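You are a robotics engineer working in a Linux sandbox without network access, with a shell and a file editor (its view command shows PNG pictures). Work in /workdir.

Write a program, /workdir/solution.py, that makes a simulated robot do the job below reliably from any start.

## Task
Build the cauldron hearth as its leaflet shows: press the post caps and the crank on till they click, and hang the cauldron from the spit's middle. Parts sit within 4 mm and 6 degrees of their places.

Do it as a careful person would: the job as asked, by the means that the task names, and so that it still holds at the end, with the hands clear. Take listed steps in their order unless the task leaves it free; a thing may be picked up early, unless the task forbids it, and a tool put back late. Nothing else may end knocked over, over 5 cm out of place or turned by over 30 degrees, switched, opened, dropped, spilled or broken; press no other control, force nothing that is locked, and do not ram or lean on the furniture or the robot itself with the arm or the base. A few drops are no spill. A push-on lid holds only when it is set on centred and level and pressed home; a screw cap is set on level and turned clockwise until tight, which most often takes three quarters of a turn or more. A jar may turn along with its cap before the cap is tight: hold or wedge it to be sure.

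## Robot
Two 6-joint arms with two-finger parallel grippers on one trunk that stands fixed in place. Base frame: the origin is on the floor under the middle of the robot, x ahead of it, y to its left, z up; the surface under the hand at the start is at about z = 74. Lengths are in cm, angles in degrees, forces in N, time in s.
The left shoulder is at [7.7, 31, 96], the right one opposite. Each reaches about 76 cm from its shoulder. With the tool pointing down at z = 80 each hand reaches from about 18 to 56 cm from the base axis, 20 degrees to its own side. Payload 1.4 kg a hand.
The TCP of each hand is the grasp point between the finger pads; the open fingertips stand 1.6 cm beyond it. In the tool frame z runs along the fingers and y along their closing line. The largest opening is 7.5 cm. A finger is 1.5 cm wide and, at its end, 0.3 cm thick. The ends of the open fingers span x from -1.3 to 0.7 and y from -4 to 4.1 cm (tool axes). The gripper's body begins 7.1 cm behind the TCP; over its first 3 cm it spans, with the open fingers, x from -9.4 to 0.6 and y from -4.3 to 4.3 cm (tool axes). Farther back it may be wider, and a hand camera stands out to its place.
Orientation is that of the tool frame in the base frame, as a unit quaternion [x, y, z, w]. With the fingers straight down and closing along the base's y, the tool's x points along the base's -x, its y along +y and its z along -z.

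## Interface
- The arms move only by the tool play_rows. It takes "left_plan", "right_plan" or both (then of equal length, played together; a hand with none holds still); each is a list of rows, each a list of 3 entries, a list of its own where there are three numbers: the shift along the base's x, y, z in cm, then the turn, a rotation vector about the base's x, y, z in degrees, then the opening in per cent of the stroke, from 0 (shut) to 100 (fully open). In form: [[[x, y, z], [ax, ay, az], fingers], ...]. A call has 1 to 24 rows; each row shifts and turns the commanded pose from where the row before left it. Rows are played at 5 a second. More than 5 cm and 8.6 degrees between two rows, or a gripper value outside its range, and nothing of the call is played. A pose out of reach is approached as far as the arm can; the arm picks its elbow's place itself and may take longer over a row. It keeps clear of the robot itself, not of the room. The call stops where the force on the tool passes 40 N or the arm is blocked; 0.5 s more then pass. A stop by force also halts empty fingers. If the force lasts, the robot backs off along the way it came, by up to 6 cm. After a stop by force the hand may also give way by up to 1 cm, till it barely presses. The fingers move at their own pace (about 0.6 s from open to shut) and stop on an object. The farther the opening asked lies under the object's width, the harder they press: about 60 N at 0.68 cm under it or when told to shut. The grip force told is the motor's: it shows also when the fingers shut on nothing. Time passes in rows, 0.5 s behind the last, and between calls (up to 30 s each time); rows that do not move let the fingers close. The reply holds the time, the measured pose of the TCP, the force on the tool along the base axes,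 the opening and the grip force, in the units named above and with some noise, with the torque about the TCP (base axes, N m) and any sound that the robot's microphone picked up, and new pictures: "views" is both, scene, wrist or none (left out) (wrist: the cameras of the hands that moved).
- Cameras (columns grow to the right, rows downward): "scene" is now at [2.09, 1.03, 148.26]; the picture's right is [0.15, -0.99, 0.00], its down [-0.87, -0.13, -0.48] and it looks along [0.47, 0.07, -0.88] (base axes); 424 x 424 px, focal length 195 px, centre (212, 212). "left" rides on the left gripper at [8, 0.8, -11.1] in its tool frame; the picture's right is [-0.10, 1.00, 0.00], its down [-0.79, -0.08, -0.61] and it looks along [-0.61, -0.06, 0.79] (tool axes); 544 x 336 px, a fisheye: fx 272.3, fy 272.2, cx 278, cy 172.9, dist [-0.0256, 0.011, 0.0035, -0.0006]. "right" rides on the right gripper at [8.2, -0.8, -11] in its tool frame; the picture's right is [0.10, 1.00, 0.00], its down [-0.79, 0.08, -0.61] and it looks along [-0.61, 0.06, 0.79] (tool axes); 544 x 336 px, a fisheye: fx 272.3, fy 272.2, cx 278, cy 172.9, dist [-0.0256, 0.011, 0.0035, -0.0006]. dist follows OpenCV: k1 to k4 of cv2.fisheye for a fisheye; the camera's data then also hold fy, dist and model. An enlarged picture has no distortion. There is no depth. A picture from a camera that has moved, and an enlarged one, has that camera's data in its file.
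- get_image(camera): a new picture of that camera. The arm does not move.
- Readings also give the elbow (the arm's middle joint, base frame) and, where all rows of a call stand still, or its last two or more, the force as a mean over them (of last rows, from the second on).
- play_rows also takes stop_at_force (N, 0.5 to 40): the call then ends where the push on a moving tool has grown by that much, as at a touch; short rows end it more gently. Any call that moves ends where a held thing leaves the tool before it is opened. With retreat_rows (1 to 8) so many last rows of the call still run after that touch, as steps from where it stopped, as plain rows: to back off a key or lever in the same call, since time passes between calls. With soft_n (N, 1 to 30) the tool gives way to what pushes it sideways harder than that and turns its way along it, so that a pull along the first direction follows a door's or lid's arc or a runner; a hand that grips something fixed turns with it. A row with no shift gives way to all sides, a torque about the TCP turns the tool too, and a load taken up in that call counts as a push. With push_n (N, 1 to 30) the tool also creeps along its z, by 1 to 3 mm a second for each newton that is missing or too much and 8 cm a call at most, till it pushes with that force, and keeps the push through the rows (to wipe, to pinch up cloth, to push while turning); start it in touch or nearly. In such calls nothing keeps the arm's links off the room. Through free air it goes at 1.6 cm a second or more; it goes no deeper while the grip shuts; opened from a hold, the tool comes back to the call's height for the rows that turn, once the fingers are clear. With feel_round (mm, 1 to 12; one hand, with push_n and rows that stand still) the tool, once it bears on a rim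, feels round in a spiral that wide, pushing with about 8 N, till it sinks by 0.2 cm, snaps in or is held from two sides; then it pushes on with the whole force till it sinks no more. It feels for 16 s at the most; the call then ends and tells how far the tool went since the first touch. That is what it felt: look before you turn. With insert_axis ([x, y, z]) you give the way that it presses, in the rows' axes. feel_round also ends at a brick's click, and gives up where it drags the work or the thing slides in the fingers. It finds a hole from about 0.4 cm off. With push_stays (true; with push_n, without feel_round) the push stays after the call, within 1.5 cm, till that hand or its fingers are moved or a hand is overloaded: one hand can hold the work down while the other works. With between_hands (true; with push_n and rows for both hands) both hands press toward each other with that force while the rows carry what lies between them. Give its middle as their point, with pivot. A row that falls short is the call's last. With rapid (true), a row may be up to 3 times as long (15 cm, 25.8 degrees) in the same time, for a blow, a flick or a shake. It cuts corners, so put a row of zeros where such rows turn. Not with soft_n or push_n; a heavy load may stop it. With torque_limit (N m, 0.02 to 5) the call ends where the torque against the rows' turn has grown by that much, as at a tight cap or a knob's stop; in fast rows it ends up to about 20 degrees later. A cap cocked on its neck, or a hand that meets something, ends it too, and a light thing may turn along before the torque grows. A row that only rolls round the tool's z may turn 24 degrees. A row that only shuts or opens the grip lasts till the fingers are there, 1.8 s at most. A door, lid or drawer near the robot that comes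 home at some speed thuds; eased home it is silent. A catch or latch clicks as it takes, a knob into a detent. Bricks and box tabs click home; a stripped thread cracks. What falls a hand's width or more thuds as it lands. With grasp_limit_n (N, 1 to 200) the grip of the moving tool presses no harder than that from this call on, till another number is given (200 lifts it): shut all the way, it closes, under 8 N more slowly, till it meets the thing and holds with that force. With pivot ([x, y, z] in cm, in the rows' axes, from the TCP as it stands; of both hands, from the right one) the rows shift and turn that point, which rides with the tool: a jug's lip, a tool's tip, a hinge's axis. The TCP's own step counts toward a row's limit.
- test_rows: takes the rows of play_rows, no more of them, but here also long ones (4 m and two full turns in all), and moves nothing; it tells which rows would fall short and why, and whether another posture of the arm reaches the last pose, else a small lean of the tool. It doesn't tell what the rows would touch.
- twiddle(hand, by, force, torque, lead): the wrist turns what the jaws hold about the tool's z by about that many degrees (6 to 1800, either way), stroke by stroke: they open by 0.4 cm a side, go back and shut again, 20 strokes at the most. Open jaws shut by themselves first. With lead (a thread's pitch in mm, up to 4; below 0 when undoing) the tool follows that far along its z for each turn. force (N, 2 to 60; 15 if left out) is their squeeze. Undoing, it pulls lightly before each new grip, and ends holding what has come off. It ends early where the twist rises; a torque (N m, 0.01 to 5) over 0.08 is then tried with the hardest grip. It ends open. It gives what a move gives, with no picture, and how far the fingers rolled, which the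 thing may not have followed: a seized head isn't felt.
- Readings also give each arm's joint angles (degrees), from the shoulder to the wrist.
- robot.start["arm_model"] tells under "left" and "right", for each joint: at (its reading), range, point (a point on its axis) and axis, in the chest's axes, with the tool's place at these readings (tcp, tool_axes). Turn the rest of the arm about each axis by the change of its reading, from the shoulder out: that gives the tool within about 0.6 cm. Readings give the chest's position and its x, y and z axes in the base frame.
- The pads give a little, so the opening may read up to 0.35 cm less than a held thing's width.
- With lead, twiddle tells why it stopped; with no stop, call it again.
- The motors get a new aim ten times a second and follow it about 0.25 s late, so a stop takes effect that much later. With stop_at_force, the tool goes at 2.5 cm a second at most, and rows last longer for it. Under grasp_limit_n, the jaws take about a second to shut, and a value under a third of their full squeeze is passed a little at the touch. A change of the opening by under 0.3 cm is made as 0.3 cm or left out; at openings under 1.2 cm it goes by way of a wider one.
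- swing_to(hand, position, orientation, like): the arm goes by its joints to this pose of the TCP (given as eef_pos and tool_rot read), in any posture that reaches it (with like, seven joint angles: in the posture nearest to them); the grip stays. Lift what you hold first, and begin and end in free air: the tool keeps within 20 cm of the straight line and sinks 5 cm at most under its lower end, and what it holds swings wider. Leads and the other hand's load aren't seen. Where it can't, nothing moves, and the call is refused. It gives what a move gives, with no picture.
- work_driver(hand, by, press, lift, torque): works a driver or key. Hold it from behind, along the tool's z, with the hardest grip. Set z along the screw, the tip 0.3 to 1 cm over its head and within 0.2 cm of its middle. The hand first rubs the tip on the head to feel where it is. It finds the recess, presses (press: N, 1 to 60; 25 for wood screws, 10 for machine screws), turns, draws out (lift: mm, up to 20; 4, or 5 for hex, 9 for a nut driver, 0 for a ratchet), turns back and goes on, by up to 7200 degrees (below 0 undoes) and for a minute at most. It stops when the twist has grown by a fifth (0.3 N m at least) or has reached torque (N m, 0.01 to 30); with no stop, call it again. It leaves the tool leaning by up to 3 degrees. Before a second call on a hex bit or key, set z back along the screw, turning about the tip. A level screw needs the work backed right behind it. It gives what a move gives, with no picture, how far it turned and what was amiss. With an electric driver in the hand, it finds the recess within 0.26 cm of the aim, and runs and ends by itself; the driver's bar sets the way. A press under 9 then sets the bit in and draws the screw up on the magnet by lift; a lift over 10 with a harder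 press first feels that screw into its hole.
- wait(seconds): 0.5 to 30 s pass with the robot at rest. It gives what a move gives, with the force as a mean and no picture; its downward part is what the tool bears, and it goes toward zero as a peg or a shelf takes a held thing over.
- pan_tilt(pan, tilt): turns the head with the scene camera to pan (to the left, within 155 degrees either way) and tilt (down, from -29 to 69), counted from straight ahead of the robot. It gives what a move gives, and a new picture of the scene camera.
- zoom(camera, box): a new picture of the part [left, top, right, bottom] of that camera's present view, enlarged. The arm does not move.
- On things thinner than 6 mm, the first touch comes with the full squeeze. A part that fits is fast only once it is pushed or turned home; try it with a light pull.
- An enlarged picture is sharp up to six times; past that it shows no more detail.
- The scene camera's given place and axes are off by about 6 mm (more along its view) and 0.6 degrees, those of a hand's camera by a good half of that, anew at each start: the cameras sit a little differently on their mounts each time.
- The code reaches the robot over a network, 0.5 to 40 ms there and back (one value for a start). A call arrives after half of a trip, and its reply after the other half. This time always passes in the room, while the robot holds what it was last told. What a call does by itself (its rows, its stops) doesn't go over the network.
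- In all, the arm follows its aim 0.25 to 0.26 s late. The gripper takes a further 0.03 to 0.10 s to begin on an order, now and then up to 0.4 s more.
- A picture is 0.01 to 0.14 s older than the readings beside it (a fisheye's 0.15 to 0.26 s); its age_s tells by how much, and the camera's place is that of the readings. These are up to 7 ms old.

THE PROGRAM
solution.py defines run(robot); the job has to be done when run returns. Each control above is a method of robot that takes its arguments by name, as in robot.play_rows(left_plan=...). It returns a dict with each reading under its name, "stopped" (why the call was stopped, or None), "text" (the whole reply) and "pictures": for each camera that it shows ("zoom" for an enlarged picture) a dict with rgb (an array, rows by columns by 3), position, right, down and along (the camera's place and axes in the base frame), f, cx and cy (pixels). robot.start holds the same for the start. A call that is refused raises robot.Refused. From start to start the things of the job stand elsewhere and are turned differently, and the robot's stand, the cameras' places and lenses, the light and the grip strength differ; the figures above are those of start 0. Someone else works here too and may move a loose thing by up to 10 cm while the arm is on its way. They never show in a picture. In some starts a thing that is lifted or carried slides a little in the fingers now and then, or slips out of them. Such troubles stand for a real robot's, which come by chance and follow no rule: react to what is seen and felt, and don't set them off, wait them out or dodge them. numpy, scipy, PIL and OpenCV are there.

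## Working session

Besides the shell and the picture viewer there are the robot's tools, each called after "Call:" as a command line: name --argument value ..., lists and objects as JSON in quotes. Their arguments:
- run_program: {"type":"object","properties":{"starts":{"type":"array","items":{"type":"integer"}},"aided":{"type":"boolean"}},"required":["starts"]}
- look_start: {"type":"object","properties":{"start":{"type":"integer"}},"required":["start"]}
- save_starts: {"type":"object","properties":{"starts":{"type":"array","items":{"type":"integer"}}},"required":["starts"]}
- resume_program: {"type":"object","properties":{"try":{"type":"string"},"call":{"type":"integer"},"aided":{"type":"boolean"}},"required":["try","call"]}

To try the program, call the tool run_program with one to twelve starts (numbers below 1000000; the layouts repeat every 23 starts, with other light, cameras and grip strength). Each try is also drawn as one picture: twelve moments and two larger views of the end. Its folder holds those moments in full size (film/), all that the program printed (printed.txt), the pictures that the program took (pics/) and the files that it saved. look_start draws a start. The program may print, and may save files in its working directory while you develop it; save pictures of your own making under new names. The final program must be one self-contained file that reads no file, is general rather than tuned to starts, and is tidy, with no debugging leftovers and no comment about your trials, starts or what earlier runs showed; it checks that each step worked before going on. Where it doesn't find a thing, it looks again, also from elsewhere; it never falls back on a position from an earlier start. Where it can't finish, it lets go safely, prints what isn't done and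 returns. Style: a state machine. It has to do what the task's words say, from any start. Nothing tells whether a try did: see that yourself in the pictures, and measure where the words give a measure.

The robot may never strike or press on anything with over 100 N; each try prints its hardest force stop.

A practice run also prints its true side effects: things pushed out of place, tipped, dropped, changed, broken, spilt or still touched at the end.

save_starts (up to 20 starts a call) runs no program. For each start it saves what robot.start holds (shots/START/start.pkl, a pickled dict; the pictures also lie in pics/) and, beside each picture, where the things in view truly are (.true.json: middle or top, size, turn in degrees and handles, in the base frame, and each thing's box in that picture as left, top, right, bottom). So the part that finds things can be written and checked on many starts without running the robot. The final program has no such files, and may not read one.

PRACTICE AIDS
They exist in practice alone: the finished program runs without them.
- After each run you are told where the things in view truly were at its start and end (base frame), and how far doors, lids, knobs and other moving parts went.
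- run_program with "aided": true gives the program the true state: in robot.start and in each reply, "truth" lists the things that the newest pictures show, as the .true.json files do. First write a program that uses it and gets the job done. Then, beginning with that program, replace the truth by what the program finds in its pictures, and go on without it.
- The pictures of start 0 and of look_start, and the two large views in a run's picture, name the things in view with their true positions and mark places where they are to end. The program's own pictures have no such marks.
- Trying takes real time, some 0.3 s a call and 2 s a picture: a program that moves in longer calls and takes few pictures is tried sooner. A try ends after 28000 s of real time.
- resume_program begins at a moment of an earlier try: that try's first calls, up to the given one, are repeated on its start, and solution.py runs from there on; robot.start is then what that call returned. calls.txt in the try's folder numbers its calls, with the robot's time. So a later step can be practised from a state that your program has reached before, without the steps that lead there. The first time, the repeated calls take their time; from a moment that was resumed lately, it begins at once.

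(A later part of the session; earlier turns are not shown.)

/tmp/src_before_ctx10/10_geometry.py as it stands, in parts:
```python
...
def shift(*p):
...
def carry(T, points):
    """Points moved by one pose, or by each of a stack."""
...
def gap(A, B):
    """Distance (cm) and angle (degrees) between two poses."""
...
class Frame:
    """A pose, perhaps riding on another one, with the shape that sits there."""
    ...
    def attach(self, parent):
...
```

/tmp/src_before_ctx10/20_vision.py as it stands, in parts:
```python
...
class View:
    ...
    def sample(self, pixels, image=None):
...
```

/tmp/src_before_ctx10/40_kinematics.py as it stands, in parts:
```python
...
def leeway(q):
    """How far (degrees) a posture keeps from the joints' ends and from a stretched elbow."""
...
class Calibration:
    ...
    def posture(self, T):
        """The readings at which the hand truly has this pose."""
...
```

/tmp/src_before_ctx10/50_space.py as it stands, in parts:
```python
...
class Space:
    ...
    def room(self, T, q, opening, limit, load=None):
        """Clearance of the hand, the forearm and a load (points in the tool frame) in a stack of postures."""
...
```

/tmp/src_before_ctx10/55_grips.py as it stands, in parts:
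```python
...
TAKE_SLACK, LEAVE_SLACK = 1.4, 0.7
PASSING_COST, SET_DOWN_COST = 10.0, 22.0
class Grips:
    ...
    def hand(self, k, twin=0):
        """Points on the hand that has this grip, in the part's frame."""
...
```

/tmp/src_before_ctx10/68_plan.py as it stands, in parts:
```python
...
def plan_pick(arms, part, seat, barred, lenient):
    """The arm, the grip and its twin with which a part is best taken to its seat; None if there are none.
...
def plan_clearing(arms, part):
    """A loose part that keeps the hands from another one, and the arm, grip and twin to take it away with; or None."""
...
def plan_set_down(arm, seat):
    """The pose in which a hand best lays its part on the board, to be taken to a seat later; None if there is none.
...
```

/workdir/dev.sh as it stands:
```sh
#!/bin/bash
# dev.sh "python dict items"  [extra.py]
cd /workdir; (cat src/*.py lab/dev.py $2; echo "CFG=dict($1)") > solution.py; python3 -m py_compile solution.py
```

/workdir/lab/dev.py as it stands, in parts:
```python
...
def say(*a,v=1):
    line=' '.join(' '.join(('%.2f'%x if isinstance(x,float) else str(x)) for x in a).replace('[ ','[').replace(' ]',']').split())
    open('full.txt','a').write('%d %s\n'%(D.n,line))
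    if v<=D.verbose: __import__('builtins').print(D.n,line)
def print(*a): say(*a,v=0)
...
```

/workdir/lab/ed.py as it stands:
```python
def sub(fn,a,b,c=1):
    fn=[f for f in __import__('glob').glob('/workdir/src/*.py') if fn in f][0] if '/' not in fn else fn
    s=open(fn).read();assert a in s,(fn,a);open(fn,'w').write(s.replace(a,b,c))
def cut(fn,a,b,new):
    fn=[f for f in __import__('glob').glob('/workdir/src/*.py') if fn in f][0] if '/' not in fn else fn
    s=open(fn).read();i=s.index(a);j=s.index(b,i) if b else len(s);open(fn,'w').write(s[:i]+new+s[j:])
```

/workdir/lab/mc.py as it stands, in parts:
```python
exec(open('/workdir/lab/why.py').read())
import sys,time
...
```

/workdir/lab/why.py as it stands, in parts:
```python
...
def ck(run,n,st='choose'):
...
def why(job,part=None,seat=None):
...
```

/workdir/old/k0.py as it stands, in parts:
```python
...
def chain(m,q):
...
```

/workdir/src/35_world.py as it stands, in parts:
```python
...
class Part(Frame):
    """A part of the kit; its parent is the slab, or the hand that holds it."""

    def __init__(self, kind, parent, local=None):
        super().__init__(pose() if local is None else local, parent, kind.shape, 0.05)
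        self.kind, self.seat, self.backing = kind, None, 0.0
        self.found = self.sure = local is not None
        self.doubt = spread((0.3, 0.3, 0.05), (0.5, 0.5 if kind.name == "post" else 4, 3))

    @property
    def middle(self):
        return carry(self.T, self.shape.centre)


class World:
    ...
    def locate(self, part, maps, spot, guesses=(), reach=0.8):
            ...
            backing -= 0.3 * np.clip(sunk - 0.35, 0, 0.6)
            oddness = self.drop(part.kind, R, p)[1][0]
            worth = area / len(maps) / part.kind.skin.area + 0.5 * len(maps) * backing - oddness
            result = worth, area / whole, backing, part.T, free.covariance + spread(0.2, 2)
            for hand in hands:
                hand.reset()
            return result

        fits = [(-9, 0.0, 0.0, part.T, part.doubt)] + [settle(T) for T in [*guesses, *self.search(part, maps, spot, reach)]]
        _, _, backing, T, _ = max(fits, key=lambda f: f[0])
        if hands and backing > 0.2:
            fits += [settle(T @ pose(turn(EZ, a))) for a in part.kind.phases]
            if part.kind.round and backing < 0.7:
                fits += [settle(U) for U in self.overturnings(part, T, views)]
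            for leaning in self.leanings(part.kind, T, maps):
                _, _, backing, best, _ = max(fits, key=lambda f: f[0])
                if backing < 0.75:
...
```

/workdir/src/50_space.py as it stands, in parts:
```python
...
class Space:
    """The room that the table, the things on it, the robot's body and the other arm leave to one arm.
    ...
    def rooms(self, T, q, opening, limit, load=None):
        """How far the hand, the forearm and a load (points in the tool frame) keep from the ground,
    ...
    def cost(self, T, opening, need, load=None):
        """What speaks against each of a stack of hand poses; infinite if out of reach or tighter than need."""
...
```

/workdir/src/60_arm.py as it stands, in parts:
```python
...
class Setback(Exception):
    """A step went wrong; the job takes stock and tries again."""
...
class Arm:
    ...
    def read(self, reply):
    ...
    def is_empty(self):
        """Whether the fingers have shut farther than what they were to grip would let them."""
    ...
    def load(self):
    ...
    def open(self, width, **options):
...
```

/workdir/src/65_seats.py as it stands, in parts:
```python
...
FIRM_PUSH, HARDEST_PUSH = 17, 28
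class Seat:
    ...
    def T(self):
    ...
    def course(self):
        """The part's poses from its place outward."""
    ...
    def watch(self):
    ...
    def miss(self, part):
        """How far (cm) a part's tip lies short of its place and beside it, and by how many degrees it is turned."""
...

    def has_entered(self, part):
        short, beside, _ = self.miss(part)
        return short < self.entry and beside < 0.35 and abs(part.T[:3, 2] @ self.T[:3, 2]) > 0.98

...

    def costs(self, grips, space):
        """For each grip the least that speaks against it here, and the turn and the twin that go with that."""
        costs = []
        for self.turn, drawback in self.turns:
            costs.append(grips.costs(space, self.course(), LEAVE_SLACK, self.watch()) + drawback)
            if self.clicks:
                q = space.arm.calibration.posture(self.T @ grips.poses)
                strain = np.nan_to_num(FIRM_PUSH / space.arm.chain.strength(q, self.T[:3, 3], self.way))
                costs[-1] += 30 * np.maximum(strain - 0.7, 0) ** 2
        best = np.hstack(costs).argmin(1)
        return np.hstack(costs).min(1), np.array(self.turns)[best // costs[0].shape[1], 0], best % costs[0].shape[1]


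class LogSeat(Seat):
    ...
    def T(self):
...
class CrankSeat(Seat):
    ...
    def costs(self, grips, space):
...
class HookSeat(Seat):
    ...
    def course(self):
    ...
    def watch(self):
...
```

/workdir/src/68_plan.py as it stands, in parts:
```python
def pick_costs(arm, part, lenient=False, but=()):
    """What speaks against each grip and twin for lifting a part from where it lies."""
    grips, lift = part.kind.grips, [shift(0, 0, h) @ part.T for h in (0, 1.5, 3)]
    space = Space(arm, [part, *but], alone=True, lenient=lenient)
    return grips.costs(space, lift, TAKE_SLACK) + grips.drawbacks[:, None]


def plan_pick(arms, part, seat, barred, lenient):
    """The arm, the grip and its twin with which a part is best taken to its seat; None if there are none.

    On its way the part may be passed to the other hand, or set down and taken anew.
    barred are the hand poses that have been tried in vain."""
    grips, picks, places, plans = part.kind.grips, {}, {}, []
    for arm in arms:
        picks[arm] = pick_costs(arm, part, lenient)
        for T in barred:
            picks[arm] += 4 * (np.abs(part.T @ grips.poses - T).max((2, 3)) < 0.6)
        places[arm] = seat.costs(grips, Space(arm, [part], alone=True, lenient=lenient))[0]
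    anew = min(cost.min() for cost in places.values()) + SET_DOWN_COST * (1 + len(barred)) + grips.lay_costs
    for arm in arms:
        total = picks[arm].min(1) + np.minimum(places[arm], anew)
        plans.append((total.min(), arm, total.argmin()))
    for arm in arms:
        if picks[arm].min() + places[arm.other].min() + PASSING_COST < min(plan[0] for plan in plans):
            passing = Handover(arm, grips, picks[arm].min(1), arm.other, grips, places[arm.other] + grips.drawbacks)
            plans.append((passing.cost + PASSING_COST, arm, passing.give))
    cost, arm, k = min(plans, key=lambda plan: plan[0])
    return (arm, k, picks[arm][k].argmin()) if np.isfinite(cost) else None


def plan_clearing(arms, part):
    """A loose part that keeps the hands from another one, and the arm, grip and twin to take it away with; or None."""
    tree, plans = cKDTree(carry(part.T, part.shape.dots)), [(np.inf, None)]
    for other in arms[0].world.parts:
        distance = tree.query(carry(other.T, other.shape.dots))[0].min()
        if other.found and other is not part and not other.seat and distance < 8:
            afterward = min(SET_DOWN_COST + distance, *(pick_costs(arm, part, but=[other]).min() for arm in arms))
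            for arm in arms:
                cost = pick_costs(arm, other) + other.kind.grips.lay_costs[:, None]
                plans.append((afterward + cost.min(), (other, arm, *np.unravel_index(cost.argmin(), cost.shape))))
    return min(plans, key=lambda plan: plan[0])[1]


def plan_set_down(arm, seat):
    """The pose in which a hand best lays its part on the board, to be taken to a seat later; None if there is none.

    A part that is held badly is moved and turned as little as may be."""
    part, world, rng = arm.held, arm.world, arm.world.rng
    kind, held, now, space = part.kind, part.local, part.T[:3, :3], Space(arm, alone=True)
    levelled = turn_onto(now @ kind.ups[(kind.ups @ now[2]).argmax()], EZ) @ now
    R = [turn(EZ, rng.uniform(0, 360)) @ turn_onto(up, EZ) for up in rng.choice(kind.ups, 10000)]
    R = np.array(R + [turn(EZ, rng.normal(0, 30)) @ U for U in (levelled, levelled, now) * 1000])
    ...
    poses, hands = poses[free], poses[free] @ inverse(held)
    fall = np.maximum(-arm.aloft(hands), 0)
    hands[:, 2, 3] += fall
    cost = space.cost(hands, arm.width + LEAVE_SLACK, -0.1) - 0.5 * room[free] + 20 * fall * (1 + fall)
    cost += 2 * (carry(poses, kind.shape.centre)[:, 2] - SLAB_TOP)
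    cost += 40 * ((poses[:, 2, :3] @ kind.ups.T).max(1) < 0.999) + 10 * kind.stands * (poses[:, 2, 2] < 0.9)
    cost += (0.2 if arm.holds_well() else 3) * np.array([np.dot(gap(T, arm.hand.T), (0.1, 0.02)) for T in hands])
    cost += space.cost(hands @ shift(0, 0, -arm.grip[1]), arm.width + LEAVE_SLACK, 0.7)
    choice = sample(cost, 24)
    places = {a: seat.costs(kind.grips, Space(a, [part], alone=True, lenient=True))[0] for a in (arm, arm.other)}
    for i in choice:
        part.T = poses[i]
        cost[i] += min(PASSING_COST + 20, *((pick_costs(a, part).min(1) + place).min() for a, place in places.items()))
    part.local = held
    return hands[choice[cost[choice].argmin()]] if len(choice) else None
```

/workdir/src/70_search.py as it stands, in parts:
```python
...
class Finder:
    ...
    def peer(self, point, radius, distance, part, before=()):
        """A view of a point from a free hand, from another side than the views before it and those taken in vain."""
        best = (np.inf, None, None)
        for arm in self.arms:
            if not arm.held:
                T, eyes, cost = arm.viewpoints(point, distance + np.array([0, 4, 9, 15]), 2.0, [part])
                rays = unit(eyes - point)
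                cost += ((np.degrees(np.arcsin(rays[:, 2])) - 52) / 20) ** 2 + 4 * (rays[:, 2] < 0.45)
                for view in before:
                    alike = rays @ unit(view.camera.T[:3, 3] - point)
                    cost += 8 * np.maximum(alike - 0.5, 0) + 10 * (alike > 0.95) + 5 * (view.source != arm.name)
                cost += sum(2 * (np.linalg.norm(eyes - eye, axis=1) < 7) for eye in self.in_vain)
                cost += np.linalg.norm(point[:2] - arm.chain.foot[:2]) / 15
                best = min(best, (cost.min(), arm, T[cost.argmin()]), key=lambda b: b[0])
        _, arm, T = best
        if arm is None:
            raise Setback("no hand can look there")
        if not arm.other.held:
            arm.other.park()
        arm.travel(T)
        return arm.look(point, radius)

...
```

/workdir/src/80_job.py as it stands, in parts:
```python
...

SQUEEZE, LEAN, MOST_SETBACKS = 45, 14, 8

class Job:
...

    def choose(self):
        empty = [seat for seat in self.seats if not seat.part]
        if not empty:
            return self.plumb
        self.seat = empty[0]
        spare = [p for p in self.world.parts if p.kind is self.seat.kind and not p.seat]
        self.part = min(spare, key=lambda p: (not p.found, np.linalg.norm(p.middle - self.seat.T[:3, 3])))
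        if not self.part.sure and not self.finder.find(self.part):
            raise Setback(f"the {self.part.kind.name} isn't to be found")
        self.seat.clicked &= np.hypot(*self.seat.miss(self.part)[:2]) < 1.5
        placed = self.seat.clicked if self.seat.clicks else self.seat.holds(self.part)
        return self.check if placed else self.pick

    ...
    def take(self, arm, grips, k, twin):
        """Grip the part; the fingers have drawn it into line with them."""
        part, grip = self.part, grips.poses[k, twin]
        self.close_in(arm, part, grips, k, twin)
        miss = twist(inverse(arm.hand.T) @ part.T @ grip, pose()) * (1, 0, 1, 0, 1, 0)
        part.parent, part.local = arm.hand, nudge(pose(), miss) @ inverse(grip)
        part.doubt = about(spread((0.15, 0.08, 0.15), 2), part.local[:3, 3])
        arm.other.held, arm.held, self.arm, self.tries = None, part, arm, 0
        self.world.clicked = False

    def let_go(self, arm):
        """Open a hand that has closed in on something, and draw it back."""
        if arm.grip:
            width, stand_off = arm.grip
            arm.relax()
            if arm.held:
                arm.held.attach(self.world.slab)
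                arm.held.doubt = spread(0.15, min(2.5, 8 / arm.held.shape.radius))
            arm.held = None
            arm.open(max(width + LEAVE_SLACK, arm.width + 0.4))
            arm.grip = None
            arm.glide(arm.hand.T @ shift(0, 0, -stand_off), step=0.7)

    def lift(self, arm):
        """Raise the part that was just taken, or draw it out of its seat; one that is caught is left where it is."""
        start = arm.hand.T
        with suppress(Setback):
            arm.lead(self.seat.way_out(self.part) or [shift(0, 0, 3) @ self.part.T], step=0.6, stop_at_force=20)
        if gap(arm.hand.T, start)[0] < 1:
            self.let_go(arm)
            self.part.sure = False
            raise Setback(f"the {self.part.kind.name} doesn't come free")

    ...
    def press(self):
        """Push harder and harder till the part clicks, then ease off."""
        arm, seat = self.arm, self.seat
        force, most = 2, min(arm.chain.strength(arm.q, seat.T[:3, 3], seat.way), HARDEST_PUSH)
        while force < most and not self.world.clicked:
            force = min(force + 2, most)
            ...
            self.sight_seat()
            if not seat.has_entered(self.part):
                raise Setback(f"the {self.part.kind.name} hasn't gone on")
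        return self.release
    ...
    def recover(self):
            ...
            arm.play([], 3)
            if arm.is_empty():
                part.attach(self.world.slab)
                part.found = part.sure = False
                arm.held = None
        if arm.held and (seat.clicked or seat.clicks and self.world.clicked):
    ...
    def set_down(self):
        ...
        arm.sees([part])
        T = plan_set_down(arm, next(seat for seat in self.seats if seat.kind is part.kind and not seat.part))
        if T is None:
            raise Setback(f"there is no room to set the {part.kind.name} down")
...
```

```bash
cd /workdir && cat > /tmp/cmp.py <<'E'
exec(open('/workdir/lab/why.py').read())
print=__import__("builtins").print
import time
W=[1]
def pick_costs(arm, part, lenient=False, but=()):
    grips, lift = part.kind.grips, [shift(0, 0, h) @ part.T for h in (0, 1.5, 3)]
    space = Space(arm, [part, *but], alone=True, lenient=lenient)
    return W[0]*grips.costs(space, lift, TAKE_SLACK) + grips.drawbacks[:, None]
for run in sys.argv[1:]:
    seen=set()
    for f in sorted(glob.glob(f'/workdir/runs/{run}/ck/*_choose.pkl')):
        job=load(f,None,K)[0]
        if all(s.part for s in job.seats): continue
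        i=[bool(s.part) for s in job.seats].index(False)
        if i in seen or i in (3,4): continue
        seen.add(i);seat=job.seats[i]
        part=min([p for p in job.world.parts if p.kind is seat.kind and not p.seat],key=lambda p:np.linalg.norm(p.middle-seat.T[:3,3]))
        out=[]
        for w in (1,2):
            W[0]=w;r=plan_pick(job.arms,part,seat,[],False)
            if not r: out.append('none');continue
            a,k,t=r;G=part.kind.grips;H=(part.T@G.poses[k,t])[None];q=a.calibration.posture(H)
            sp=Space(a,[part],alone=True);room=np.minimum(sp.rooms(H,q,G.widths[k],2),sp.rooms(H,q,G.widths[k]+1.4,2)).ravel()
            pl=seat.costs(G,sp)[0][k]
            out.append('%s w%.1f z%s room %s lee %.0f place %.1f db %.1f'%(a.name[0],G.widths[k],H[0,:3,2].round(1),room.round(2),leeway(q)[0],pl,G.drawbacks[k]))
        print(run[-3:],part.kind.name[:8],out[0],'' if out[0]==out[1] else '\n      -> '+out[1])
E
python3 /tmp/cmp.py 037_start115 037_start116 2>&1 | cut -c1-130
```

```text
115 flame l w3.5 z[ 0.1 -0.3 -0.9] room [1.02 2.  ] lee 48 place 3.6 db 2.5 
115 ring l w5.8 z[ 0.3  0.2 -0.9] room [0.59 2.  ] lee 24 place 3.3 db 2.5 
115 log l w5.4 z[-0. -0. -1.] room [0.34 1.58] lee 41 place 4.2 db 2.0 
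115 toadstoo r w2.7 z[ 0.6 -0.1 -0.8] room [0.53 1.32] lee 29 place inf db 2.0 
115 pumpkin r w3.4 z[ 0.2 -0.2 -0.9] room [2.   1.27] lee 40 place 3.0 db 0.4 
115 post l w2.0 z[ 0.6  0.  -0.8] room [2.   0.92] lee 39 place 2.6 db 2.1 
115 post l w1.2 z[ 0.6  0.  -0.8] room [2. 2.] lee 40 place 2.8 db 2.1 
115 spit r w0.8 z[ 0.2  0.3 -1. ] room [0.51 0.24] lee 41 place 2.3 db 1.3 
115 cap l w2.8 z[ 0.3 -0.4 -0.9] room [0.48 1.96] lee 9 place 6.0 db 2.5 
115 cap l w2.0 z[ 0.2  0.6 -0.8] room [0.5 2. ] lee 29 place 9.9 db 2.5 
115 big gear r w5.0 z[-0. -0. -1.] room [0.79 0.79] lee 18 place 2.8 db 0.4 
115 little g r w3.4 z[-0.   0.6 -0.8] room [0.12 0.15] lee 20 place 7.0 db 2.5 
      -> r w3.4 z[-0.   0.2 -1. ] room [0.31 0.31] lee 19 place 9.0 db 2.5
115 crank r w1.6 z[-0.   0.5 -0.9] room [0.22 0.53] lee 31 place 7.4 db 3.0 
115 cauldron l w0.4 z[ 0.6 -0.5 -0.6] room [2. 2.] lee 48 place 7.0 db 0.0 
116 flame none 
116 ring l w5.8 z[ 0.3 -0.4 -0.9] room [0.47 2.  ] lee 42 place 3.7 db 2.5 
      -> l w5.8 z[ 0.1 -0.3 -0.9] room [0.55 2.  ] lee 30 place 4.1 db 2.5
116 log l w5.4 z[ 0.  0. -1.] room [0.34 1.58] lee 37 place 4.3 db 2.0 
116 toadstoo r w2.7 z[ 0.5 -0.2 -0.9] room [2.   1.99] lee 48 place 2.4 db 0.0 
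116 pumpkin r w3.4 z[ 0.3  0.4 -0.9] room [1.93 2.  ] lee 31 place 3.1 db 0.4 
116 post l w1.2 z[-0.1 -0.3 -0.9] room [0.52 0.6 ] lee 28 place 8.4 db 3.4 
116 post l w1.2 z[-0.  -0.8 -0.6] room [2. 2.] lee 13 place 2.9 db 3.0 
116 spit r w0.8 z[ 0.2  0.3 -1. ] room [0.51 0.24] lee 39 place 2.3 db 1.3 
116 cap l w2.0 z[ 0.1 -0.  -1. ] room [0.69 2.  ] lee 39 place inf db 0.9 
116 cap l w2.0 z[ 0.6  0.1 -0.8] room [0.31 2.  ] lee 19 place 17.8 db 2.5 
      -> l w2.0 z[ 0.3 -0.2 -0.9] room [0.5 2. ] lee 47 place inf db 2.5
116 big gear r w5.0 z[ 0.  0. -1.] room [0.79 0.79] lee 17 place 2.7 db 0.4 
116 little g r w3.4 z[ 0.   0.6 -0.8] room [0.12 0.15] lee 15 place 6.8 db 2.5 
      -> r w3.4 z[ 0.   0.2 -1. ] room [0.31 0.31] lee 18 place 9.0 db 2.5
116 crank r w1.6 z[ 0.4 -0.5 -0.8] room [0.39 2.  ] lee 27 place 5.7 db 3.0 
116 cauldron r w5.0 z[ 0.5  0.7 -0.5] room [1. 2.] lee 26 place inf db 1.4 
```

```bash
cd /workdir && cp -r src /tmp/src_before_ctx11 && python3 - <<'E'
exec(open('/workdir/lab/ed.py').read())
sub('68_',"    return grips.costs(space, lift, TAKE_SLACK) + grips.drawbacks[:, None]","    return 2 * grips.costs(space, lift, TAKE_SLACK) + grips.drawbacks[:, None]")
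sub('68_',"""        for T in barred:
            picks[arm] += 4 *""","""        if seat.has_entered(part):
            picks[arm] += 3 * seat.strain(arm, part.T @ grips.poses)
        for T in barred:
            picks[arm] += 6 *""")
sub('68_',"""not other.seat and distance < 8:
            afterward = min(SET_DOWN_COST + distance, *(pick_costs(arm, part, but=[other]).min() for arm in arms))
""","""not other.seat and distance < 25:
            afterward = min(pick_costs(arm, part, but=[other]).min() for arm in arms)
            afterward = min(afterward, SET_DOWN_COST + distance if distance < 8 else np.inf)
""")
sub('68_',"def plan_set_down(arm, seat):","def plan_set_down(arm, seat, waiting):")
sub('68_',"""    A part that is held badly is moved and turned as little as may be.\"\"\"""","""    It leaves room for taking the waiting parts. One that is held badly is moved and turned as little as may be.\"\"\"""")
sub('68_',"""    choice = sample(cost, 24)
""","""    for other in waiting:
        cost -= 0.2 * np.minimum(np.linalg.norm(poses[:, :3, 3] - other.middle, axis=1), 25)
    choice = sample(cost, 24)
""")
sub('68_',"""    part.local = held
    return hands""","""        for other in waiting:
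            cost[i] += min(SET_DOWN_COST, *(pick_costs(a, other, beside=part).min() for a in places))
    part.local = held
    return hands""")
sub('65_',"""    def has_entered(self, part):
        short, beside, _ = self.miss(part)
        return short < self.entry and""","""    def has_entered(self, part, slack=0.0):
        short, beside, _ = self.miss(part)
        return short < self.entry + slack and""")
cut('65_',"    def costs(self, grips, space):","        best = np.hstack(costs)","""    def strain(self, arm, hands):
        \"\"\"What speaks against each of some hand poses for pressing a part till it clicks.\"\"\"
        if not self.clicks:
            return 0.0
        strength = arm.chain.strength(arm.calibration.posture(hands), self.T[:3, 3], self.way)
        return 30 * np.maximum(np.nan_to_num(FIRM_PUSH / strength) - 0.7, 0) ** 2

    def costs(self, grips, space):
        \"\"\"For each grip the least that speaks against it here, and the turn and the twin that go with that.\"\"\"
        costs = []
        for self.turn, drawback in self.turns:
            drawback += self.strain(space.arm, self.T @ grips.poses)
            costs.append(grips.costs(space, self.course(), LEAVE_SLACK, self.watch()) + drawback)
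""")
sub('80_',"SQUEEZE, LEAN, MOST_SETBACKS = 45, 14, 8","SQUEEZE, LEAN, MOST_SETBACKS = 45, 14, 12")
sub('80_',"""        part.parent, part.local = arm.hand, nudge""","""        if not arm.other.held:
            part.origin = part.local
        part.parent, part.local = arm.hand, nudge""")
sub('80_',"""        if gap(arm.hand.T, start)[0] < 1:
""","""        if arm.is_empty():
            raise Setback(f"the {self.part.kind.name} has slipped from the fingers")
        if gap(arm.hand.T, start)[0] < 1:
""")
sub('80_',"""        force, most = 2, min(arm.chain.strength(arm.q, seat.T[:3, 3], seat.way), HARDEST_PUSH)
""","""        force, most = 2, min(arm.chain.strength(arm.q, seat.T[:3, 3], seat.way) * 0.85 ** self.tries, HARDEST_PUSH)
""")
sub('80_',"            if not seat.has_entered(self.part):\n                raise","            if not seat.has_entered(self.part, 0.25):\n                raise")
sub('80_',"""        T = plan_set_down(arm, next(seat for seat in self.seats if seat.kind is part.kind and not seat.part))
""","""        waiting = [p for p in self.spares() if p.found and p is not part]
        T = plan_set_down(arm, next(seat for seat in self.seats if seat.kind is part.kind and not seat.part), waiting)
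""")
sub('80_',"""    def choose(self):""","""    def spares(self):
        \"\"\"The loose parts of the sort whose turn it is.\"\"\"
        return [part for part in self.world.parts if part.kind is self.seat.kind and not part.seat]

    def choose(self):""")
sub('80_',"""        spare = [p for p in self.world.parts if p.kind is self.seat.kind and not p.seat]
        self.part = min(spare, key""","""        self.part = min(self.spares(), key""")
sub('35_','''    """A part of the kit; its parent is the slab, or the hand that holds it."""''','''    """A part of the kit; its parent is the slab, or the hand that holds it. origin is where it last lay."""''')
sub('35_',"self.kind, self.seat, self.backing = kind, None, 0.0","self.kind, self.seat, self.backing, self.origin = kind, None, 0.0, self.local")
sub('35_',"""        fits = [(-9, 0.0, 0.0, part.T, part.doubt)] + [settle""","""        origin = self.slab.T @ part.origin
        if np.linalg.norm(carry(origin, part.shape.centre) - spot) < 3:
            guesses = [*guesses, origin]
        fits = [(-9, 0.0, 0.0, part.T, part.doubt)] + [settle""")
E
grep -n "held" src/50_space.py; sed -n 1,60p src/10_geometry.py | head -0; grep -n "class Frame" -A32 src/10_geometry.py
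```

```text
44:        dots = [carry(b.T, b.shape.dots) for b in arm.world.things() if b not in but and b is not arm.held]
241:class Frame:
242-    """A pose, perhaps riding on another one, with the shape that sits there."""
243-
244-    def __init__(self, T, parent=None, shape=None, margin=0.0):
245-        self.local, self.parent, self.shape, self.margin = T, parent, shape, margin
246-
247-    @property
248-    def T(self):
249-        return self.local if self.parent is None else self.parent.T @ self.local
250-
251-    @T.setter
252-    def T(self, T):
253-        self.local = T if self.parent is None else inverse(self.parent.T) @ T
254-
255-    def attach(self, parent):
256-        T = self.T
257-        self.parent = parent
258-        self.T = T
259-
260-    def rides_on(self, other):
261-        return self is other or (self.parent is not None and self.parent.rides_on(other))
262-
263-
```

```bash
cd /workdir && python3 - <<'E'
exec(open('/workdir/lab/ed.py').read())
sub('68_',"pick_costs(a, other, beside=part).min()","pick_costs(a, other).min()")
sub('68_',"""    for i in choice:
        part.T = poses[i]
""","""    arm.held = None
    for i in choice:
        part.T = poses[i]
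""")
sub('68_',"    part.local = held\n","    arm.held, part.local = part, held\n")
E
ls runs/037_start102/ck | tail -12; cat > /tmp/t.py <<'E'
exec(open('/workdir/lab/why.py').read())
print=__import__("builtins").print
import time
job=ck('037_start102',9999)
for p in job.world.parts: p.origin=p.local
seat=[s for s in job.seats if not s.part][0];job.seat=seat
part=job.spares()[0];print(part.kind.name,part.middle)
t=time.time();r=plan_clearing(job.arms,part);print(r and (r[0].kind.name,r[1].name,r[2:]),time.time()-t)
o,arm,k,tw=r;G=o.kind.grips;arm.hand=Frame(o.T@G.poses[k,tw]);o.attach(arm.hand);arm.held=o;arm.width=G.widths[k];arm.grip=(G.widths[k],G.stand_offs[k])
t=time.time();T=plan_set_down(arm,job.seats[-1],[part]);print(o.middle,carry(T@o.local,o.shape.centre),time.time()-t)
E
python3 /tmp/t.py
```

```text
0456_choose.pkl
0461_recover.pkl
0467_choose.pkl
0474_recover.pkl
0480_choose.pkl
0487_recover.pkl
0492_choose.pkl
0498_recover.pkl
0503_choose.pkl
0511_recover.pkl
0517_choose.pkl
0524_recover.pkl
cap [29.71 39.61 75.13]
None 0.0467226505279541Traceback (most recent call last):
  File "/tmp/t.py", line 9, in <module>
    o,arm,k,tw=r;G=o.kind.grips;arm.hand=Frame(o.T@G.poses[k,tw]);o.attach(arm.hand);arm.held=o;arm.width=G.widths[k];arm.grip=(G.widths[k],G.stand_offs[k])
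    ^^^^^^^^^^
TypeError: cannot unpack non-iterable NoneType object
```

```bash
cd /workdir && cat > /tmp/t.py <<'E'
exec(open('/workdir/lab/why.py').read())
print=__import__("builtins").print
import time
job=ck('037_start102',9999,'recover')
for p in job.world.parts: p.origin=p.local
print([(p.kind.name,p.middle.round(),p.found) for p in job.world.parts if not p.seat])
part=job.part;print(part.kind.name,part.middle)
t=time.time();r=plan_clearing(job.arms,part);print(r and (r[0].kind.name,r[1].name,r[2:]),time.time()-t)
o,arm,k,tw=r;G=o.kind.grips;arm.hand=Frame(o.T@G.poses[k,tw]);o.attach(arm.hand);arm.held=o;arm.width=G.widths[k];arm.grip=(G.widths[k],G.stand_offs[k])
t=time.time();T=plan_set_down(arm,job.seats[-1],[part]);print(o.middle,carry(T@o.local,o.shape.centre),time.time()-t)
E
python3 /tmp/t.py; grep -n "cap" runs/037_start102/full.txt | tail -30 | cut -c1-150
```

```text
[('crank', array([ 42., -25.,  76.]), True), ('big gear', array([ 50., -27.,  77.]), True), ('little gear', array([ 50., -22.,  77.]), True), ('cauldron', array([50., 15., 80.]), np.True_), ('cap', array([30., 40., 75.]), np.True_), ('cap', array([58.,  2., 75.]), np.True_)]
cap [57.98  2.14 75.15]
('cauldron', 'left', (np.int64(2196), np.int64(0))) 5.905508756637573
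[49.55 14.71 79.8 ] [36.14 17.87 79.92] 18.55991530418396
7:9 guess cap [0.79 0.86] [30. 39.4 75.1]
8:9 guess cap [0.77 0.74] [55.1 6.8 75.9]
36:71 inspect cap True [0.55 0.86] [55.2 6.6 75.7] e [-0.08 -0.03 -0.07] tilt 28.6/29 ray -7.0%
40:91 inspect cap True [0.67 0.87] [29.7 39.6 75.1] e [-0.59 0.09 0.03] tilt 0.5/0 ray 2.9%
328:430 plan cap left w 2.00 pad [-0.3 0. 1.2] z [0.3 -0.2 -0.9] off 3.00
329:435 see cap [1. 0.28] h 0.12 p 0.35 6.0 e [-2.63 4.34 0.78] tilt 32.5/0 ray -22.0%
330:435 setback: the cap isn't where it was
334:450 inspect cap True [0.48 0.41] [57.8 2.4 75.] e [-0.32 0.23 -0.13] tilt 145.2/0 ray 0.0%
336:450 setback: no grip suits the cap
340:461 inspect cap True [0.52 0.88] [58.1 2.1 75.1] e [-0.03 -0.03 -0.01] tilt 0.7/0 ray -0.0%
342:461 setback: no grip suits the cap
346:474 inspect cap True [0.53 0.86] [58. 2.2 75.1] e [-0.08 0.04 0.04] tilt 0.8/0 ray -0.1%
348:474 setback: no grip suits the cap
352:487 inspect cap True [0.59 0.86] [58. 2.1 75.1] e [-0.11 -0.01 0.02] tilt 0.6/0 ray -0.1%
354:487 setback: no grip suits the cap
358:498 inspect cap True [0.54 0.88] [58. 2.1 75.1] e [-0.08 -0.03 0. ] tilt 1.2/0 ray -0.1%
360:498 setback: no grip suits the cap
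364:511 inspect cap True [0.49 0.75] [58. 2.1 75.2] e [-0.08 -0.01 0.05] tilt 0.4/0 ray -0.1%
366:511 setback: no grip suits the cap
370:524 inspect cap True [0.53 0.85] [58. 2.1 75.1] e [-0.12 0.02 0.05] tilt 1.3/0 ray -0.1%
372:524 setback: no grip suits the cap
376:530 not done: cap, cap, big gear, little gear, crank, cauldron
```

```bash
cd /workdir && for d in runs/034_* runs/035_* runs/036_*; do rm -rf $d/pics $d/see $d/loc; done; ./dev.sh "v=0"
```

```text
(no output)
```

Call:
run_program --starts '[102,120,121,122,123,124,125,126]' --aided true

```text
start 102: the program ran to its end; ended at 1353 s after 770 calls; force stops 0; side effects: none; picture: runs/038_start102/film.png
truly, at the start (base frame, cm): flame light middle [42.2, 20.7, 76.8], turned -131.0 degrees; fire ring middle [39.5, 32.3, 75.2], turned -85.0 degrees; forked post middle [51.1, 27.0, 83.0], turned -90.0 degrees; forked post middle [51.1, 21.2, 83.0], turned 0.0 degrees; spit bar middle [39.8, -33.0, 76.5], turned -90.0 degrees; big spit gear middle [50.3, -26.9, 77.4], turned 180.0 degrees; little spit gear middle [50.3, -21.4, 76.6], turned 180.0 degrees; hook cauldron middle [50.3, 15.0, 79.9], turned -70.0 degrees; fire log middle [29.5, 6.5, 75.6], turned 178.0 degrees; fire log middle [29.5, -3.0, 75.6], turned 177.0 degrees; fire log middle [29.5, -12.5, 75.6], turned 177.0 degrees; little pumpkin middle [33.0, -25.9, 77.2], turned 114.0 degrees; little toadstool middle [54.1, -32.1, 77.4], turned 161.0 degrees; post cap middle [31.0, 40.1, 75.1], turned 113.0 degrees; post cap middle [56.0, 7.2, 75.8], turned -107.0 degrees; spit crank middle [42.2, -24.0, 75.7], turned 0.0 degrees
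truly, at the end (base frame, cm): flame light middle [46.1, -3.0, 78.4], turned -98.0 degrees; fire ring middle [46.1, -3.2, 77.8], turned 150.0 degrees; forked post middle [46.1, -10.5, 83.6], turned -90.0 degrees; forked post middle [46.1, 4.5, 83.6], turned -90.0 degrees; spit bar middle [46.1, -3.4, 90.1], turned 0.0 degrees; big spit gear middle [46.2, -12.0, 90.0], turned -180.0 degrees; little spit gear middle [46.1, -12.9, 90.0], turned -180.0 degrees; hook cauldron middle [46.1, -3.0, 85.9], turned -90.0 degrees; fire log middle [39.6, 3.5, 77.8], turned 51.0 degrees; fire log middle [38.1, 3.4, 77.8], turned 0.0 degrees; fire log middle [38.9, 3.5, 78.9], turned 0.0 degrees; little pumpkin middle [38.9, -12.0, 77.8], turned 99.0 degrees; little toadstool middle [38.5, -6.0, 78.0], turned -151.0 degrees; post cap middle [46.1, -10.5, 91.9], turned 91.0 degrees; post cap middle [46.1, 4.5, 91.9], turned -89.0 degrees; spit crank middle [46.1, -15.4, 88.7], turned 177.0 degrees
499 setback: the cap can't be put on as it is held
770 the hearth is built

start 120: the program ran to its end; ended at 1345 s after 755 calls; force stops 0; side effects: none; picture: runs/038_start120/film.png
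truly, at the start (base frame, cm): flame light middle [26.1, 23.4, 76.8], turned 44.0 degrees; fire ring middle [42.5, 35.3, 74.7], turned 5.0 degrees; forked post middle [51.1, 27.0, 83.0], turned -90.0 degrees; forked post middle [51.1, 21.2, 83.0], turned 0.0 degrees; spit bar middle [39.8, -33.0, 76.5], turned -90.0 degrees; big spit gear middle [50.3, -26.9, 77.4], turned 180.0 degrees; little spit gear middle [50.3, -21.4, 76.6], turned 180.0 degrees; hook cauldron middle [47.5, 14.0, 79.9], turned -166.0 degrees; fire log middle [29.5, 6.5, 75.6], turned 177.0 degrees; fire log middle [29.5, -3.0, 75.6], turned 177.0 degrees; fire log middle [29.5, -12.5, 75.6], turned 176.0 degrees; little pumpkin middle [25.4, -23.6, 77.2], turned -148.0 degrees; little toadstool middle [32.7, -19.7, 77.4], turned -157.0 degrees; post cap middle [49.4, 36.6, 75.1], turned -77.0 degrees; post cap middle [35.7, 13.4, 76.0], turned 115.0 degrees; spit crank middle [42.2, -24.0, 75.7], turned 0.0 degrees
truly, at the end (base frame, cm): flame light middle [46.1, -3.0, 78.4], turned -69.0 degrees; fire ring middle [46.1, -3.1, 77.8], turned 30.0 degrees; forked post middle [46.1, -10.5, 83.6], turned -90.0 degrees; forked post middle [46.1, 4.5, 83.6], turned -90.0 degrees; spit bar middle [46.0, -3.3, 90.1], turned 0.0 degrees; big spit gear middle [46.0, -12.0, 90.0], turned 180.0 degrees; little spit gear middle [46.0, -12.8, 90.0], turned 180.0 degrees; hook cauldron middle [46.0, -3.0, 85.9], turned -90.0 degrees; fire log middle [39.6, 3.5, 77.8], turned 45.0 degrees; fire log middle [38.1, 3.4, 77.8], turned 19.0 degrees; fire log middle [38.9, 3.5, 78.9], turned 88.0 degrees; little pumpkin middle [38.9, -12.0, 77.8], turned -51.0 degrees; little toadstool middle [38.5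, -6.0, 78.0], turned -73.0 degrees; post cap middle [46.1, -10.5, 91.9], turned -90.0 degrees; post cap middle [46.1, 4.5, 91.9], turned 89.0 degrees; spit crank middle [46.0, -15.4, 88.7], turned 176.0 degrees
755 the hearth is built

start 121: the program ran to its end; ended at 1412 s after 794 calls; force stops 0; side effects: none; picture: runs/038_start121/film.png
truly, at the start (base frame, cm): flame light middle [23.8, 17.1, 76.4], turned -25.0 degrees; fire ring middle [42.8, 47.0, 74.7], turned -177.0 degrees; forked post middle [51.1, 32.0, 83.0], turned -90.0 degrees; forked post middle [51.1, 26.2, 83.0], turned 0.0 degrees; spit bar middle [39.8, -28.0, 76.5], turned -90.0 degrees; big spit gear middle [50.3, -21.9, 77.4], turned 180.0 degrees; little spit gear middle [50.3, -16.4, 76.6], turned 180.0 degrees; hook cauldron middle [52.2, 19.8, 79.9], turned 9.0 degrees; fire log middle [29.5, 11.5, 75.6], turned 176.0 degrees; fire log middle [29.5, 2.0, 75.6], turned 176.0 degrees; fire log middle [29.5, -7.5, 75.6], turned 176.0 degrees; little pumpkin middle [26.0, -21.1, 77.2], turned 43.0 degrees; little toadstool middle [24.4, -14.0, 76.5], turned -71.0 degrees; post cap middle [23.5, 34.2, 75.1], turned 106.0 degrees; post cap middle [25.8, 5.4, 76.0], turned 105.0 degrees; spit crank middle [42.2, -19.0, 75.7], turned 0.0 degrees
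truly, at the end (base frame, cm): flame light middle [46.1, 2.1, 78.4], turned -130.0 degrees; fire ring middle [46.0, 2.1, 77.8], turned -120.0 degrees; forked post middle [46.1, -5.5, 83.6], turned -90.0 degrees; forked post middle [46.1, 9.5, 83.6], turned -90.0 degrees; spit bar middle [46.1, 1.7, 90.1], turned 0.0 degrees; big spit gear middle [46.2, -7.0, 90.0], turned -180.0 degrees; little spit gear middle [46.2, -7.8, 90.0], turned -180.0 degrees; hook cauldron middle [46.2, 2.2, 85.9], turned -90.0 degrees; fire log middle [39.6, 8.4, 77.8], turned 60.0 degrees; fire log middle [38.2, 8.4, 77.8], turned 180.0 degrees; fire log middle [38.9, 8.6, 78.9], turned 159.0 degrees; little pumpkin middle [38.9, -7.0, 77.8], turned -23.0 degrees; little toadstool middle [38.5, -1.0, 78.0], turned -27.0 degrees; post cap middle [46.1, -5.5, 91.9], turned 91.0 degrees; post cap middle [46.1, 9.5, 91.9], turned 90.0 degrees; spit crank middle [46.2, -10.3, 88.7], turned 173.0 degrees
183 setback: the log isn't where it was
492 setback: the cap can't be put on as it is held
794 the hearth is built

start 122: the program ran to its end; ended at 6741 s after 2477 calls; force stops 0; side effects: none; picture: runs/038_start122/film.png
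truly, at the start (base frame, cm): flame light middle [35.6, 22.6, 76.8], turned -166.0 degrees; fire ring middle [37.7, 45.0, 74.7], turned 137.0 degrees; forked post middle [51.1, 32.0, 83.0], turned -90.0 degrees; forked post middle [51.1, 26.2, 83.0], turned 0.0 degrees; spit bar middle [39.8, -28.0, 76.5], turned -90.0 degrees; big spit gear middle [50.3, -21.9, 77.4], turned 180.0 degrees; little spit gear middle [50.3, -16.4, 76.6], turned 180.0 degrees; hook cauldron middle [50.3, 20.0, 79.9], turned -70.0 degrees; fire log middle [29.5, 11.5, 75.6], turned 178.0 degrees; fire log middle [29.5, 2.0, 75.6], turned 178.0 degrees; fire log middle [29.5, -7.5, 75.6], turned 178.0 degrees; little pumpkin middle [24.5, -4.6, 76.3], turned 178.0 degrees; little toadstool middle [34.5, -16.6, 77.4], turned -143.0 degrees; post cap middle [56.4, 34.4, 75.5], turned 12.0 degrees; post cap middle [30.6, 21.6, 76.0], turned -85.0 degrees; spit crank middle [42.2, -19.0, 75.7], turned 0.0 degrees
truly, at the end (base frame, cm): flame light middle [46.1, 2.1, 78.4], turned 119.0 degrees; fire ring middle [46.2, 2.1, 77.8], turned 15.0 degrees; forked post middle [51.1, 32.0, 83.0], turned -90.0 degrees; forked post middle [51.1, 26.2, 83.0], turned 0.0 degrees; spit bar middle [39.8, -28.0, 76.5], turned -90.0 degrees; big spit gear middle [50.3, -21.9, 77.4], turned 180.0 degrees; little spit gear middle [50.3, -16.4, 76.6], turned 180.0 degrees; hook cauldron middle [50.3, 20.0, 79.9], turned -70.0 degrees; fire log middle [38.2, 8.2, 77.8], turned 0.0 degrees; fire log middle [13.5, 9.6, 5.3], turned -172.0 degrees; fire log middle [39.7, 8.5, 77.8], turned 180.0 degrees; little pumpkin middle [24.5, -4.6, 76.3], turned 178.0 degrees; little toadstool middle [34.5, -16.6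, 77.4], turned -143.0 degrees; post cap middle [56.4, 34.4, 75.5], turned 12.0 degrees; post cap middle [30.6, 21.6, 76.0], turned -85.0 degrees; spit crank middle [42.2, -19.0, 75.7], turned 0.0 degrees
181 setback: the log isn't where it was
228 setback: the fingers missed the log
279 setback: the fingers missed the log
453 setback: the log isn't to be found
491 setback: the log has gone past its opening
526 setback: the log doesn't sit right
724 setback: the log isn't to be found
884 setback: the log isn't to be found
1048 setback: the log isn't to be found
1142 setback: the fingers missed the log
1300 setback: the log isn't to be found
1479 setback: the log isn't to be found
1640 setback: the log isn't to be found
1807 setback: the log isn't to be found
1987 setback: the log isn't to be found
2155 setback: the log isn't to be found
2312 setback: the log isn't to be found
2476 setback: the log isn't to be found
2477 not done: log, toadstool, pumpkin, post, post, spit, cap, cap, big gear, little gear, crank, cauldron

start 123: the program ran to its end; ended at 1347 s after 752 calls; force stops 0; side effects: none; picture: runs/038_start123/film.png
truly, at the start (base frame, cm): flame light middle [25.6, 20.8, 76.8], turned 81.0 degrees; fire ring middle [38.8, 28.7, 75.6], turned 14.0 degrees; forked post middle [51.1, 27.0, 83.0], turned -90.0 degrees; forked post middle [51.1, 21.2, 83.0], turned 0.0 degrees; spit bar middle [39.8, -33.0, 76.5], turned -90.0 degrees; big spit gear middle [50.3, -26.9, 77.4], turned 180.0 degrees; little spit gear middle [50.3, -21.4, 76.6], turned 180.0 degrees; hook cauldron middle [50.3, 15.0, 79.9], turned -70.0 degrees; fire log middle [29.5, 6.5, 75.6], turned 179.0 degrees; fire log middle [29.5, -3.0, 75.6],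 turned 179.0 degrees; fire log middle [29.5, -12.5, 75.6], turned 179.0 degrees; little pumpkin middle [21.3, -22.0, 75.9], turned 48.0 degrees; little toadstool middle [29.0, -28.9, 77.4], turned -4.0 degrees; post cap middle [36.0, 36.0, 75.1], turned -84.0 degrees; post cap middle [33.5, 12.8, 76.0], turned 24.0 degrees; spit crank middle [42.2, -24.0, 75.7], turned 0.0 degrees
truly, at the end (base frame, cm): flame light middle [46.1, -3.0, 78.4], turned 152.0 degrees; fire ring middle [46.0, -3.0, 77.8], turned 45.0 degrees; forked post middle [46.1, -10.5, 83.6], turned -90.0 degrees; forked post middle [46.1, 4.5, 83.6], turned -90.0 degrees; spit bar middle [46.1, -3.3, 90.1], turned 0.0 degrees; big spit gear middle [46.2, -12.0, 90.0], turned -180.0 degrees; little spit gear middle [46.1, -12.8, 90.0], turned -180.0 degrees; hook cauldron middle [46.1, -3.0, 85.9], turned -90.0 degrees; fire log middle [39.6, 3.4, 77.8], turned 43.0 degrees; fire log middle [38.2, 3.5, 77.8], turned 18.0 degrees; fire log middle [38.9, 3.6, 78.9], turned 87.0 degrees; little pumpkin middle [38.9, -12.0, 77.8], turned -53.0 degrees; little toadstool middle [38.5, -6.0, 78.0], turned -167.0 degrees; post cap middle [46.1, -10.5, 91.9], turned 90.0 degrees; post cap middle [46.1, 4.5, 91.9], turned 90.0 degrees; spit crank middle [46.1, -15.3, 88.7], turned 178.0 degrees
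752 the hearth is built

start 124: the program ran to its end; ended at 1382 s after 777 calls; force stops 0; side effects: none; picture: runs/038_start124/film.png
truly, at the start (base frame, cm): flame light middle [47.2, 33.2, 76.8], turned 78.0 degrees; fire ring middle [62.2, 45.6, 74.7], turned 112.0 degrees; forked post middle [56.1, 37.0, 83.0], turned -90.0 degrees; forked post middle [56.1, 31.2, 83.0], turned 0.0 degrees; spit bar middle [44.8, -23.0, 76.5], turned -90.0 degrees; big spit gear middle [55.3, -16.9, 77.4], turned 180.0 degrees; little spit gear middle [55.3, -11.4, 76.6], turned 180.0 degrees; hook cauldron middle [48.7, 24.6, 79.9], turned 124.0 degrees; fire log middle [34.5, 16.5, 75.6], turned 177.0 degrees; fire log middle [34.5, 7.0, 75.6], turned 177.0 degrees; fire log middle [34.5, -2.5, 75.6], turned 177.0 degrees; little pumpkin middle [31.9, -10.5, 77.2], turned -113.0 degrees; little toadstool middle [32.6, -16.4, 77.4], turned 162.0 degrees; post cap middle [30.9, 36.9, 76.0], turned 126.0 degrees; post cap middle [38.6, 22.7, 76.0], turned 89.0 degrees; spit crank middle [47.2, -14.0, 75.7], turned 0.0 degrees
truly, at the end (base frame, cm): flame light middle [51.0, 7.0, 78.4], turned 50.0 degrees; fire ring middle [51.0, 7.1, 77.8], turned 60.0 degrees; forked post middle [51.1, -0.4, 83.6], turned -90.0 degrees; forked post middle [51.1, 14.6, 83.6], turned -90.0 degrees; spit bar middle [51.1, 6.7, 90.1], turned 0.0 degrees; big spit gear middle [51.1, -2.0, 90.0], turned 180.0 degrees; little spit gear middle [51.1, -2.8, 90.0], turned 180.0 degrees; hook cauldron middle [51.1, 7.1, 85.9], turned -90.0 degrees; fire log middle [44.6, 13.4, 77.8], turned 53.0 degrees; fire log middle [43.1, 13.6, 77.8], turned 144.0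 degrees; fire log middle [43.9, 13.5, 78.9], turned 106.0 degrees; little pumpkin middle [43.9, -2.0, 77.8], turned -113.0 degrees; little toadstool middle [43.5, 4.1, 78.0], turned -121.0 degrees; post cap middle [51.1, -0.4, 91.9], turned 90.0 degrees; post cap middle [51.1, 14.6, 91.9], turned 89.0 degrees; spit crank middle [51.1, -5.3, 88.7], turned 179.0 degrees
535 setback: a pose is out of reach
777 the hearth is built

start 125: the program ran to its end; ended at 1568 s after 906 calls; force stops 0; side effects: none; picture: runs/038_start125/film.png
truly, at the start (base frame, cm): flame light middle [42.2, 20.7, 76.8], turned -131.0 degrees; fire ring middle [39.5, 32.3, 75.2], turned -85.0 degrees; forked post middle [51.1, 27.0, 83.0], turned -90.0 degrees; forked post middle [51.1, 21.2, 83.0], turned 0.0 degrees; spit bar middle [39.8, -33.0, 76.5], turned -90.0 degrees; big spit gear middle [50.3, -26.9, 77.4], turned 180.0 degrees; little spit gear middle [50.3, -21.4, 76.6], turned 180.0 degrees; hook cauldron middle [50.3, 15.0, 79.9], turned -70.0 degrees; fire log middle [29.5, 6.5, 75.6], turned 178.0 degrees; fire log middle [29.5, -3.0, 75.6], turned 177.0 degrees; fire log middle [29.5, -12.5, 75.6], turned 177.0 degrees; little pumpkin middle [33.0, -25.9, 77.2], turned 114.0 degrees; little toadstool middle [54.1, -32.1, 77.4], turned 161.0 degrees; post cap middle [31.0, 40.1, 75.1], turned 113.0 degrees; post cap middle [56.0, 7.2, 75.8], turned -107.0 degrees; spit crank middle [42.2, -24.0, 75.7], turned 0.0 degrees
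truly, at the end (base frame, cm): flame light middle [46.0, -3.0, 78.4], turned -96.0 degrees; fire ring middle [46.0, -3.0, 77.8], turned -75.0 degrees; forked post middle [46.1, -10.5, 83.6], turned -90.0 degrees; forked post middle [46.1, 4.5, 83.6], turned -90.0 degrees; spit bar middle [46.1, -3.3, 90.1], turned 0.0 degrees; big spit gear middle [46.1, -12.0, 90.0], turned -180.0 degrees; little spit gear middle [46.1, -12.9, 90.0], turned -180.0 degrees; hook cauldron middle [46.0, -2.9, 85.9], turned -90.0 degrees; fire log middle [39.6, 3.5, 77.8], turned 18.0 degrees; fire log middle [38.1, 3.7, 77.8], turned 8.0 degrees; fire log middle [38.9, 3.4, 78.9], turned 0.0 degrees; little pumpkin middle [38.9, -12.0, 77.8], turned 97.0 degrees; little toadstool middle [38.5, -6.0, 78.0], turned -151.0 degrees; post cap middle [46.1, -10.5, 91.9], turned 91.0 degrees; post cap middle [46.1, 4.5, 91.9], turned -89.0 degrees; spit crank middle [46.2, -15.3, 88.7], turned 1.0 degrees
523 setback: the cap can't be put on as it is held
906 the hearth is built

start 126: the program ran to its end; ended at 1523 s after 856 calls; force stops 0; side effects: none; picture: runs/038_start126/film.png
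truly, at the start (base frame, cm): flame light middle [33.3, 22.0, 76.8], turned -86.0 degrees; fire ring middle [52.9, 36.2, 74.7], turned -129.0 degrees; forked post middle [56.1, 27.0, 83.0], turned -90.0 degrees; forked post middle [56.1, 21.2, 83.0], turned 0.0 degrees; spit bar middle [44.8, -33.0, 76.5], turned -90.0 degrees; big spit gear middle [55.3, -26.9, 77.4], turned 180.0 degrees; little spit gear middle [55.3, -21.4, 76.6], turned 180.0 degrees; hook cauldron middle [55.3, 15.0, 79.9], turned -70.0 degrees; fire log middle [34.5, 6.5, 75.6], turned 177.0 degrees; fire log middle [34.5, -3.0, 75.6], turned 177.0 degrees; fire log middle [34.5, -12.5, 75.6], turned 177.0 degrees; little pumpkin middle [40.3, -20.9, 77.2], turned 127.0 degrees; little toadstool middle [27.8, -30.4, 75.0], turned 158.0 degrees; post cap middle [61.8, 28.7, 75.6], turned -105.0 degrees; post cap middle [38.4, 14.6, 76.0], turned 7.0 degrees; spit crank middle [47.2, -24.0, 75.7], turned 0.0 degrees
truly, at the end (base frame, cm): flame light middle [51.1, -3.0, 78.4], turned -30.0 degrees; fire ring middle [51.0, -3.1, 77.8], turned -105.0 degrees; forked post middle [51.1, -10.5, 83.6], turned -90.0 degrees; forked post middle [51.1, 4.5, 83.6], turned -90.0 degrees; spit bar middle [51.1, -3.3, 90.1], turned 144.0 degrees; big spit gear middle [51.1, -12.0, 90.0], turned -180.0 degrees; little spit gear middle [51.1, -12.8, 90.0], turned -180.0 degrees; hook cauldron middle [51.1, -2.9, 85.9], turned -91.0 degrees; fire log middle [44.7, 3.3, 77.8], turned -180.0 degrees; fire log middle [43.2, 3.6, 77.8], turned 12.0 degrees; fire log middle [43.9, 3.5, 78.9], turned 27.0 degrees; little pumpkin middle [43.9, -12.0, 77.8], turned 97.0 degrees; little toadstool middle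 [43.5, -6.0, 78.0], turned -117.0 degrees; post cap middle [51.1, -10.5, 91.9], turned -91.0 degrees; post cap middle [51.1, 4.5, 91.9], turned 89.0 degrees; spit crank middle [51.1, -15.4, 88.7], turned 5.0 degrees
163 setback: the log isn't where it was
635 setback: a pose is out of reach
856 the hearth is built
```

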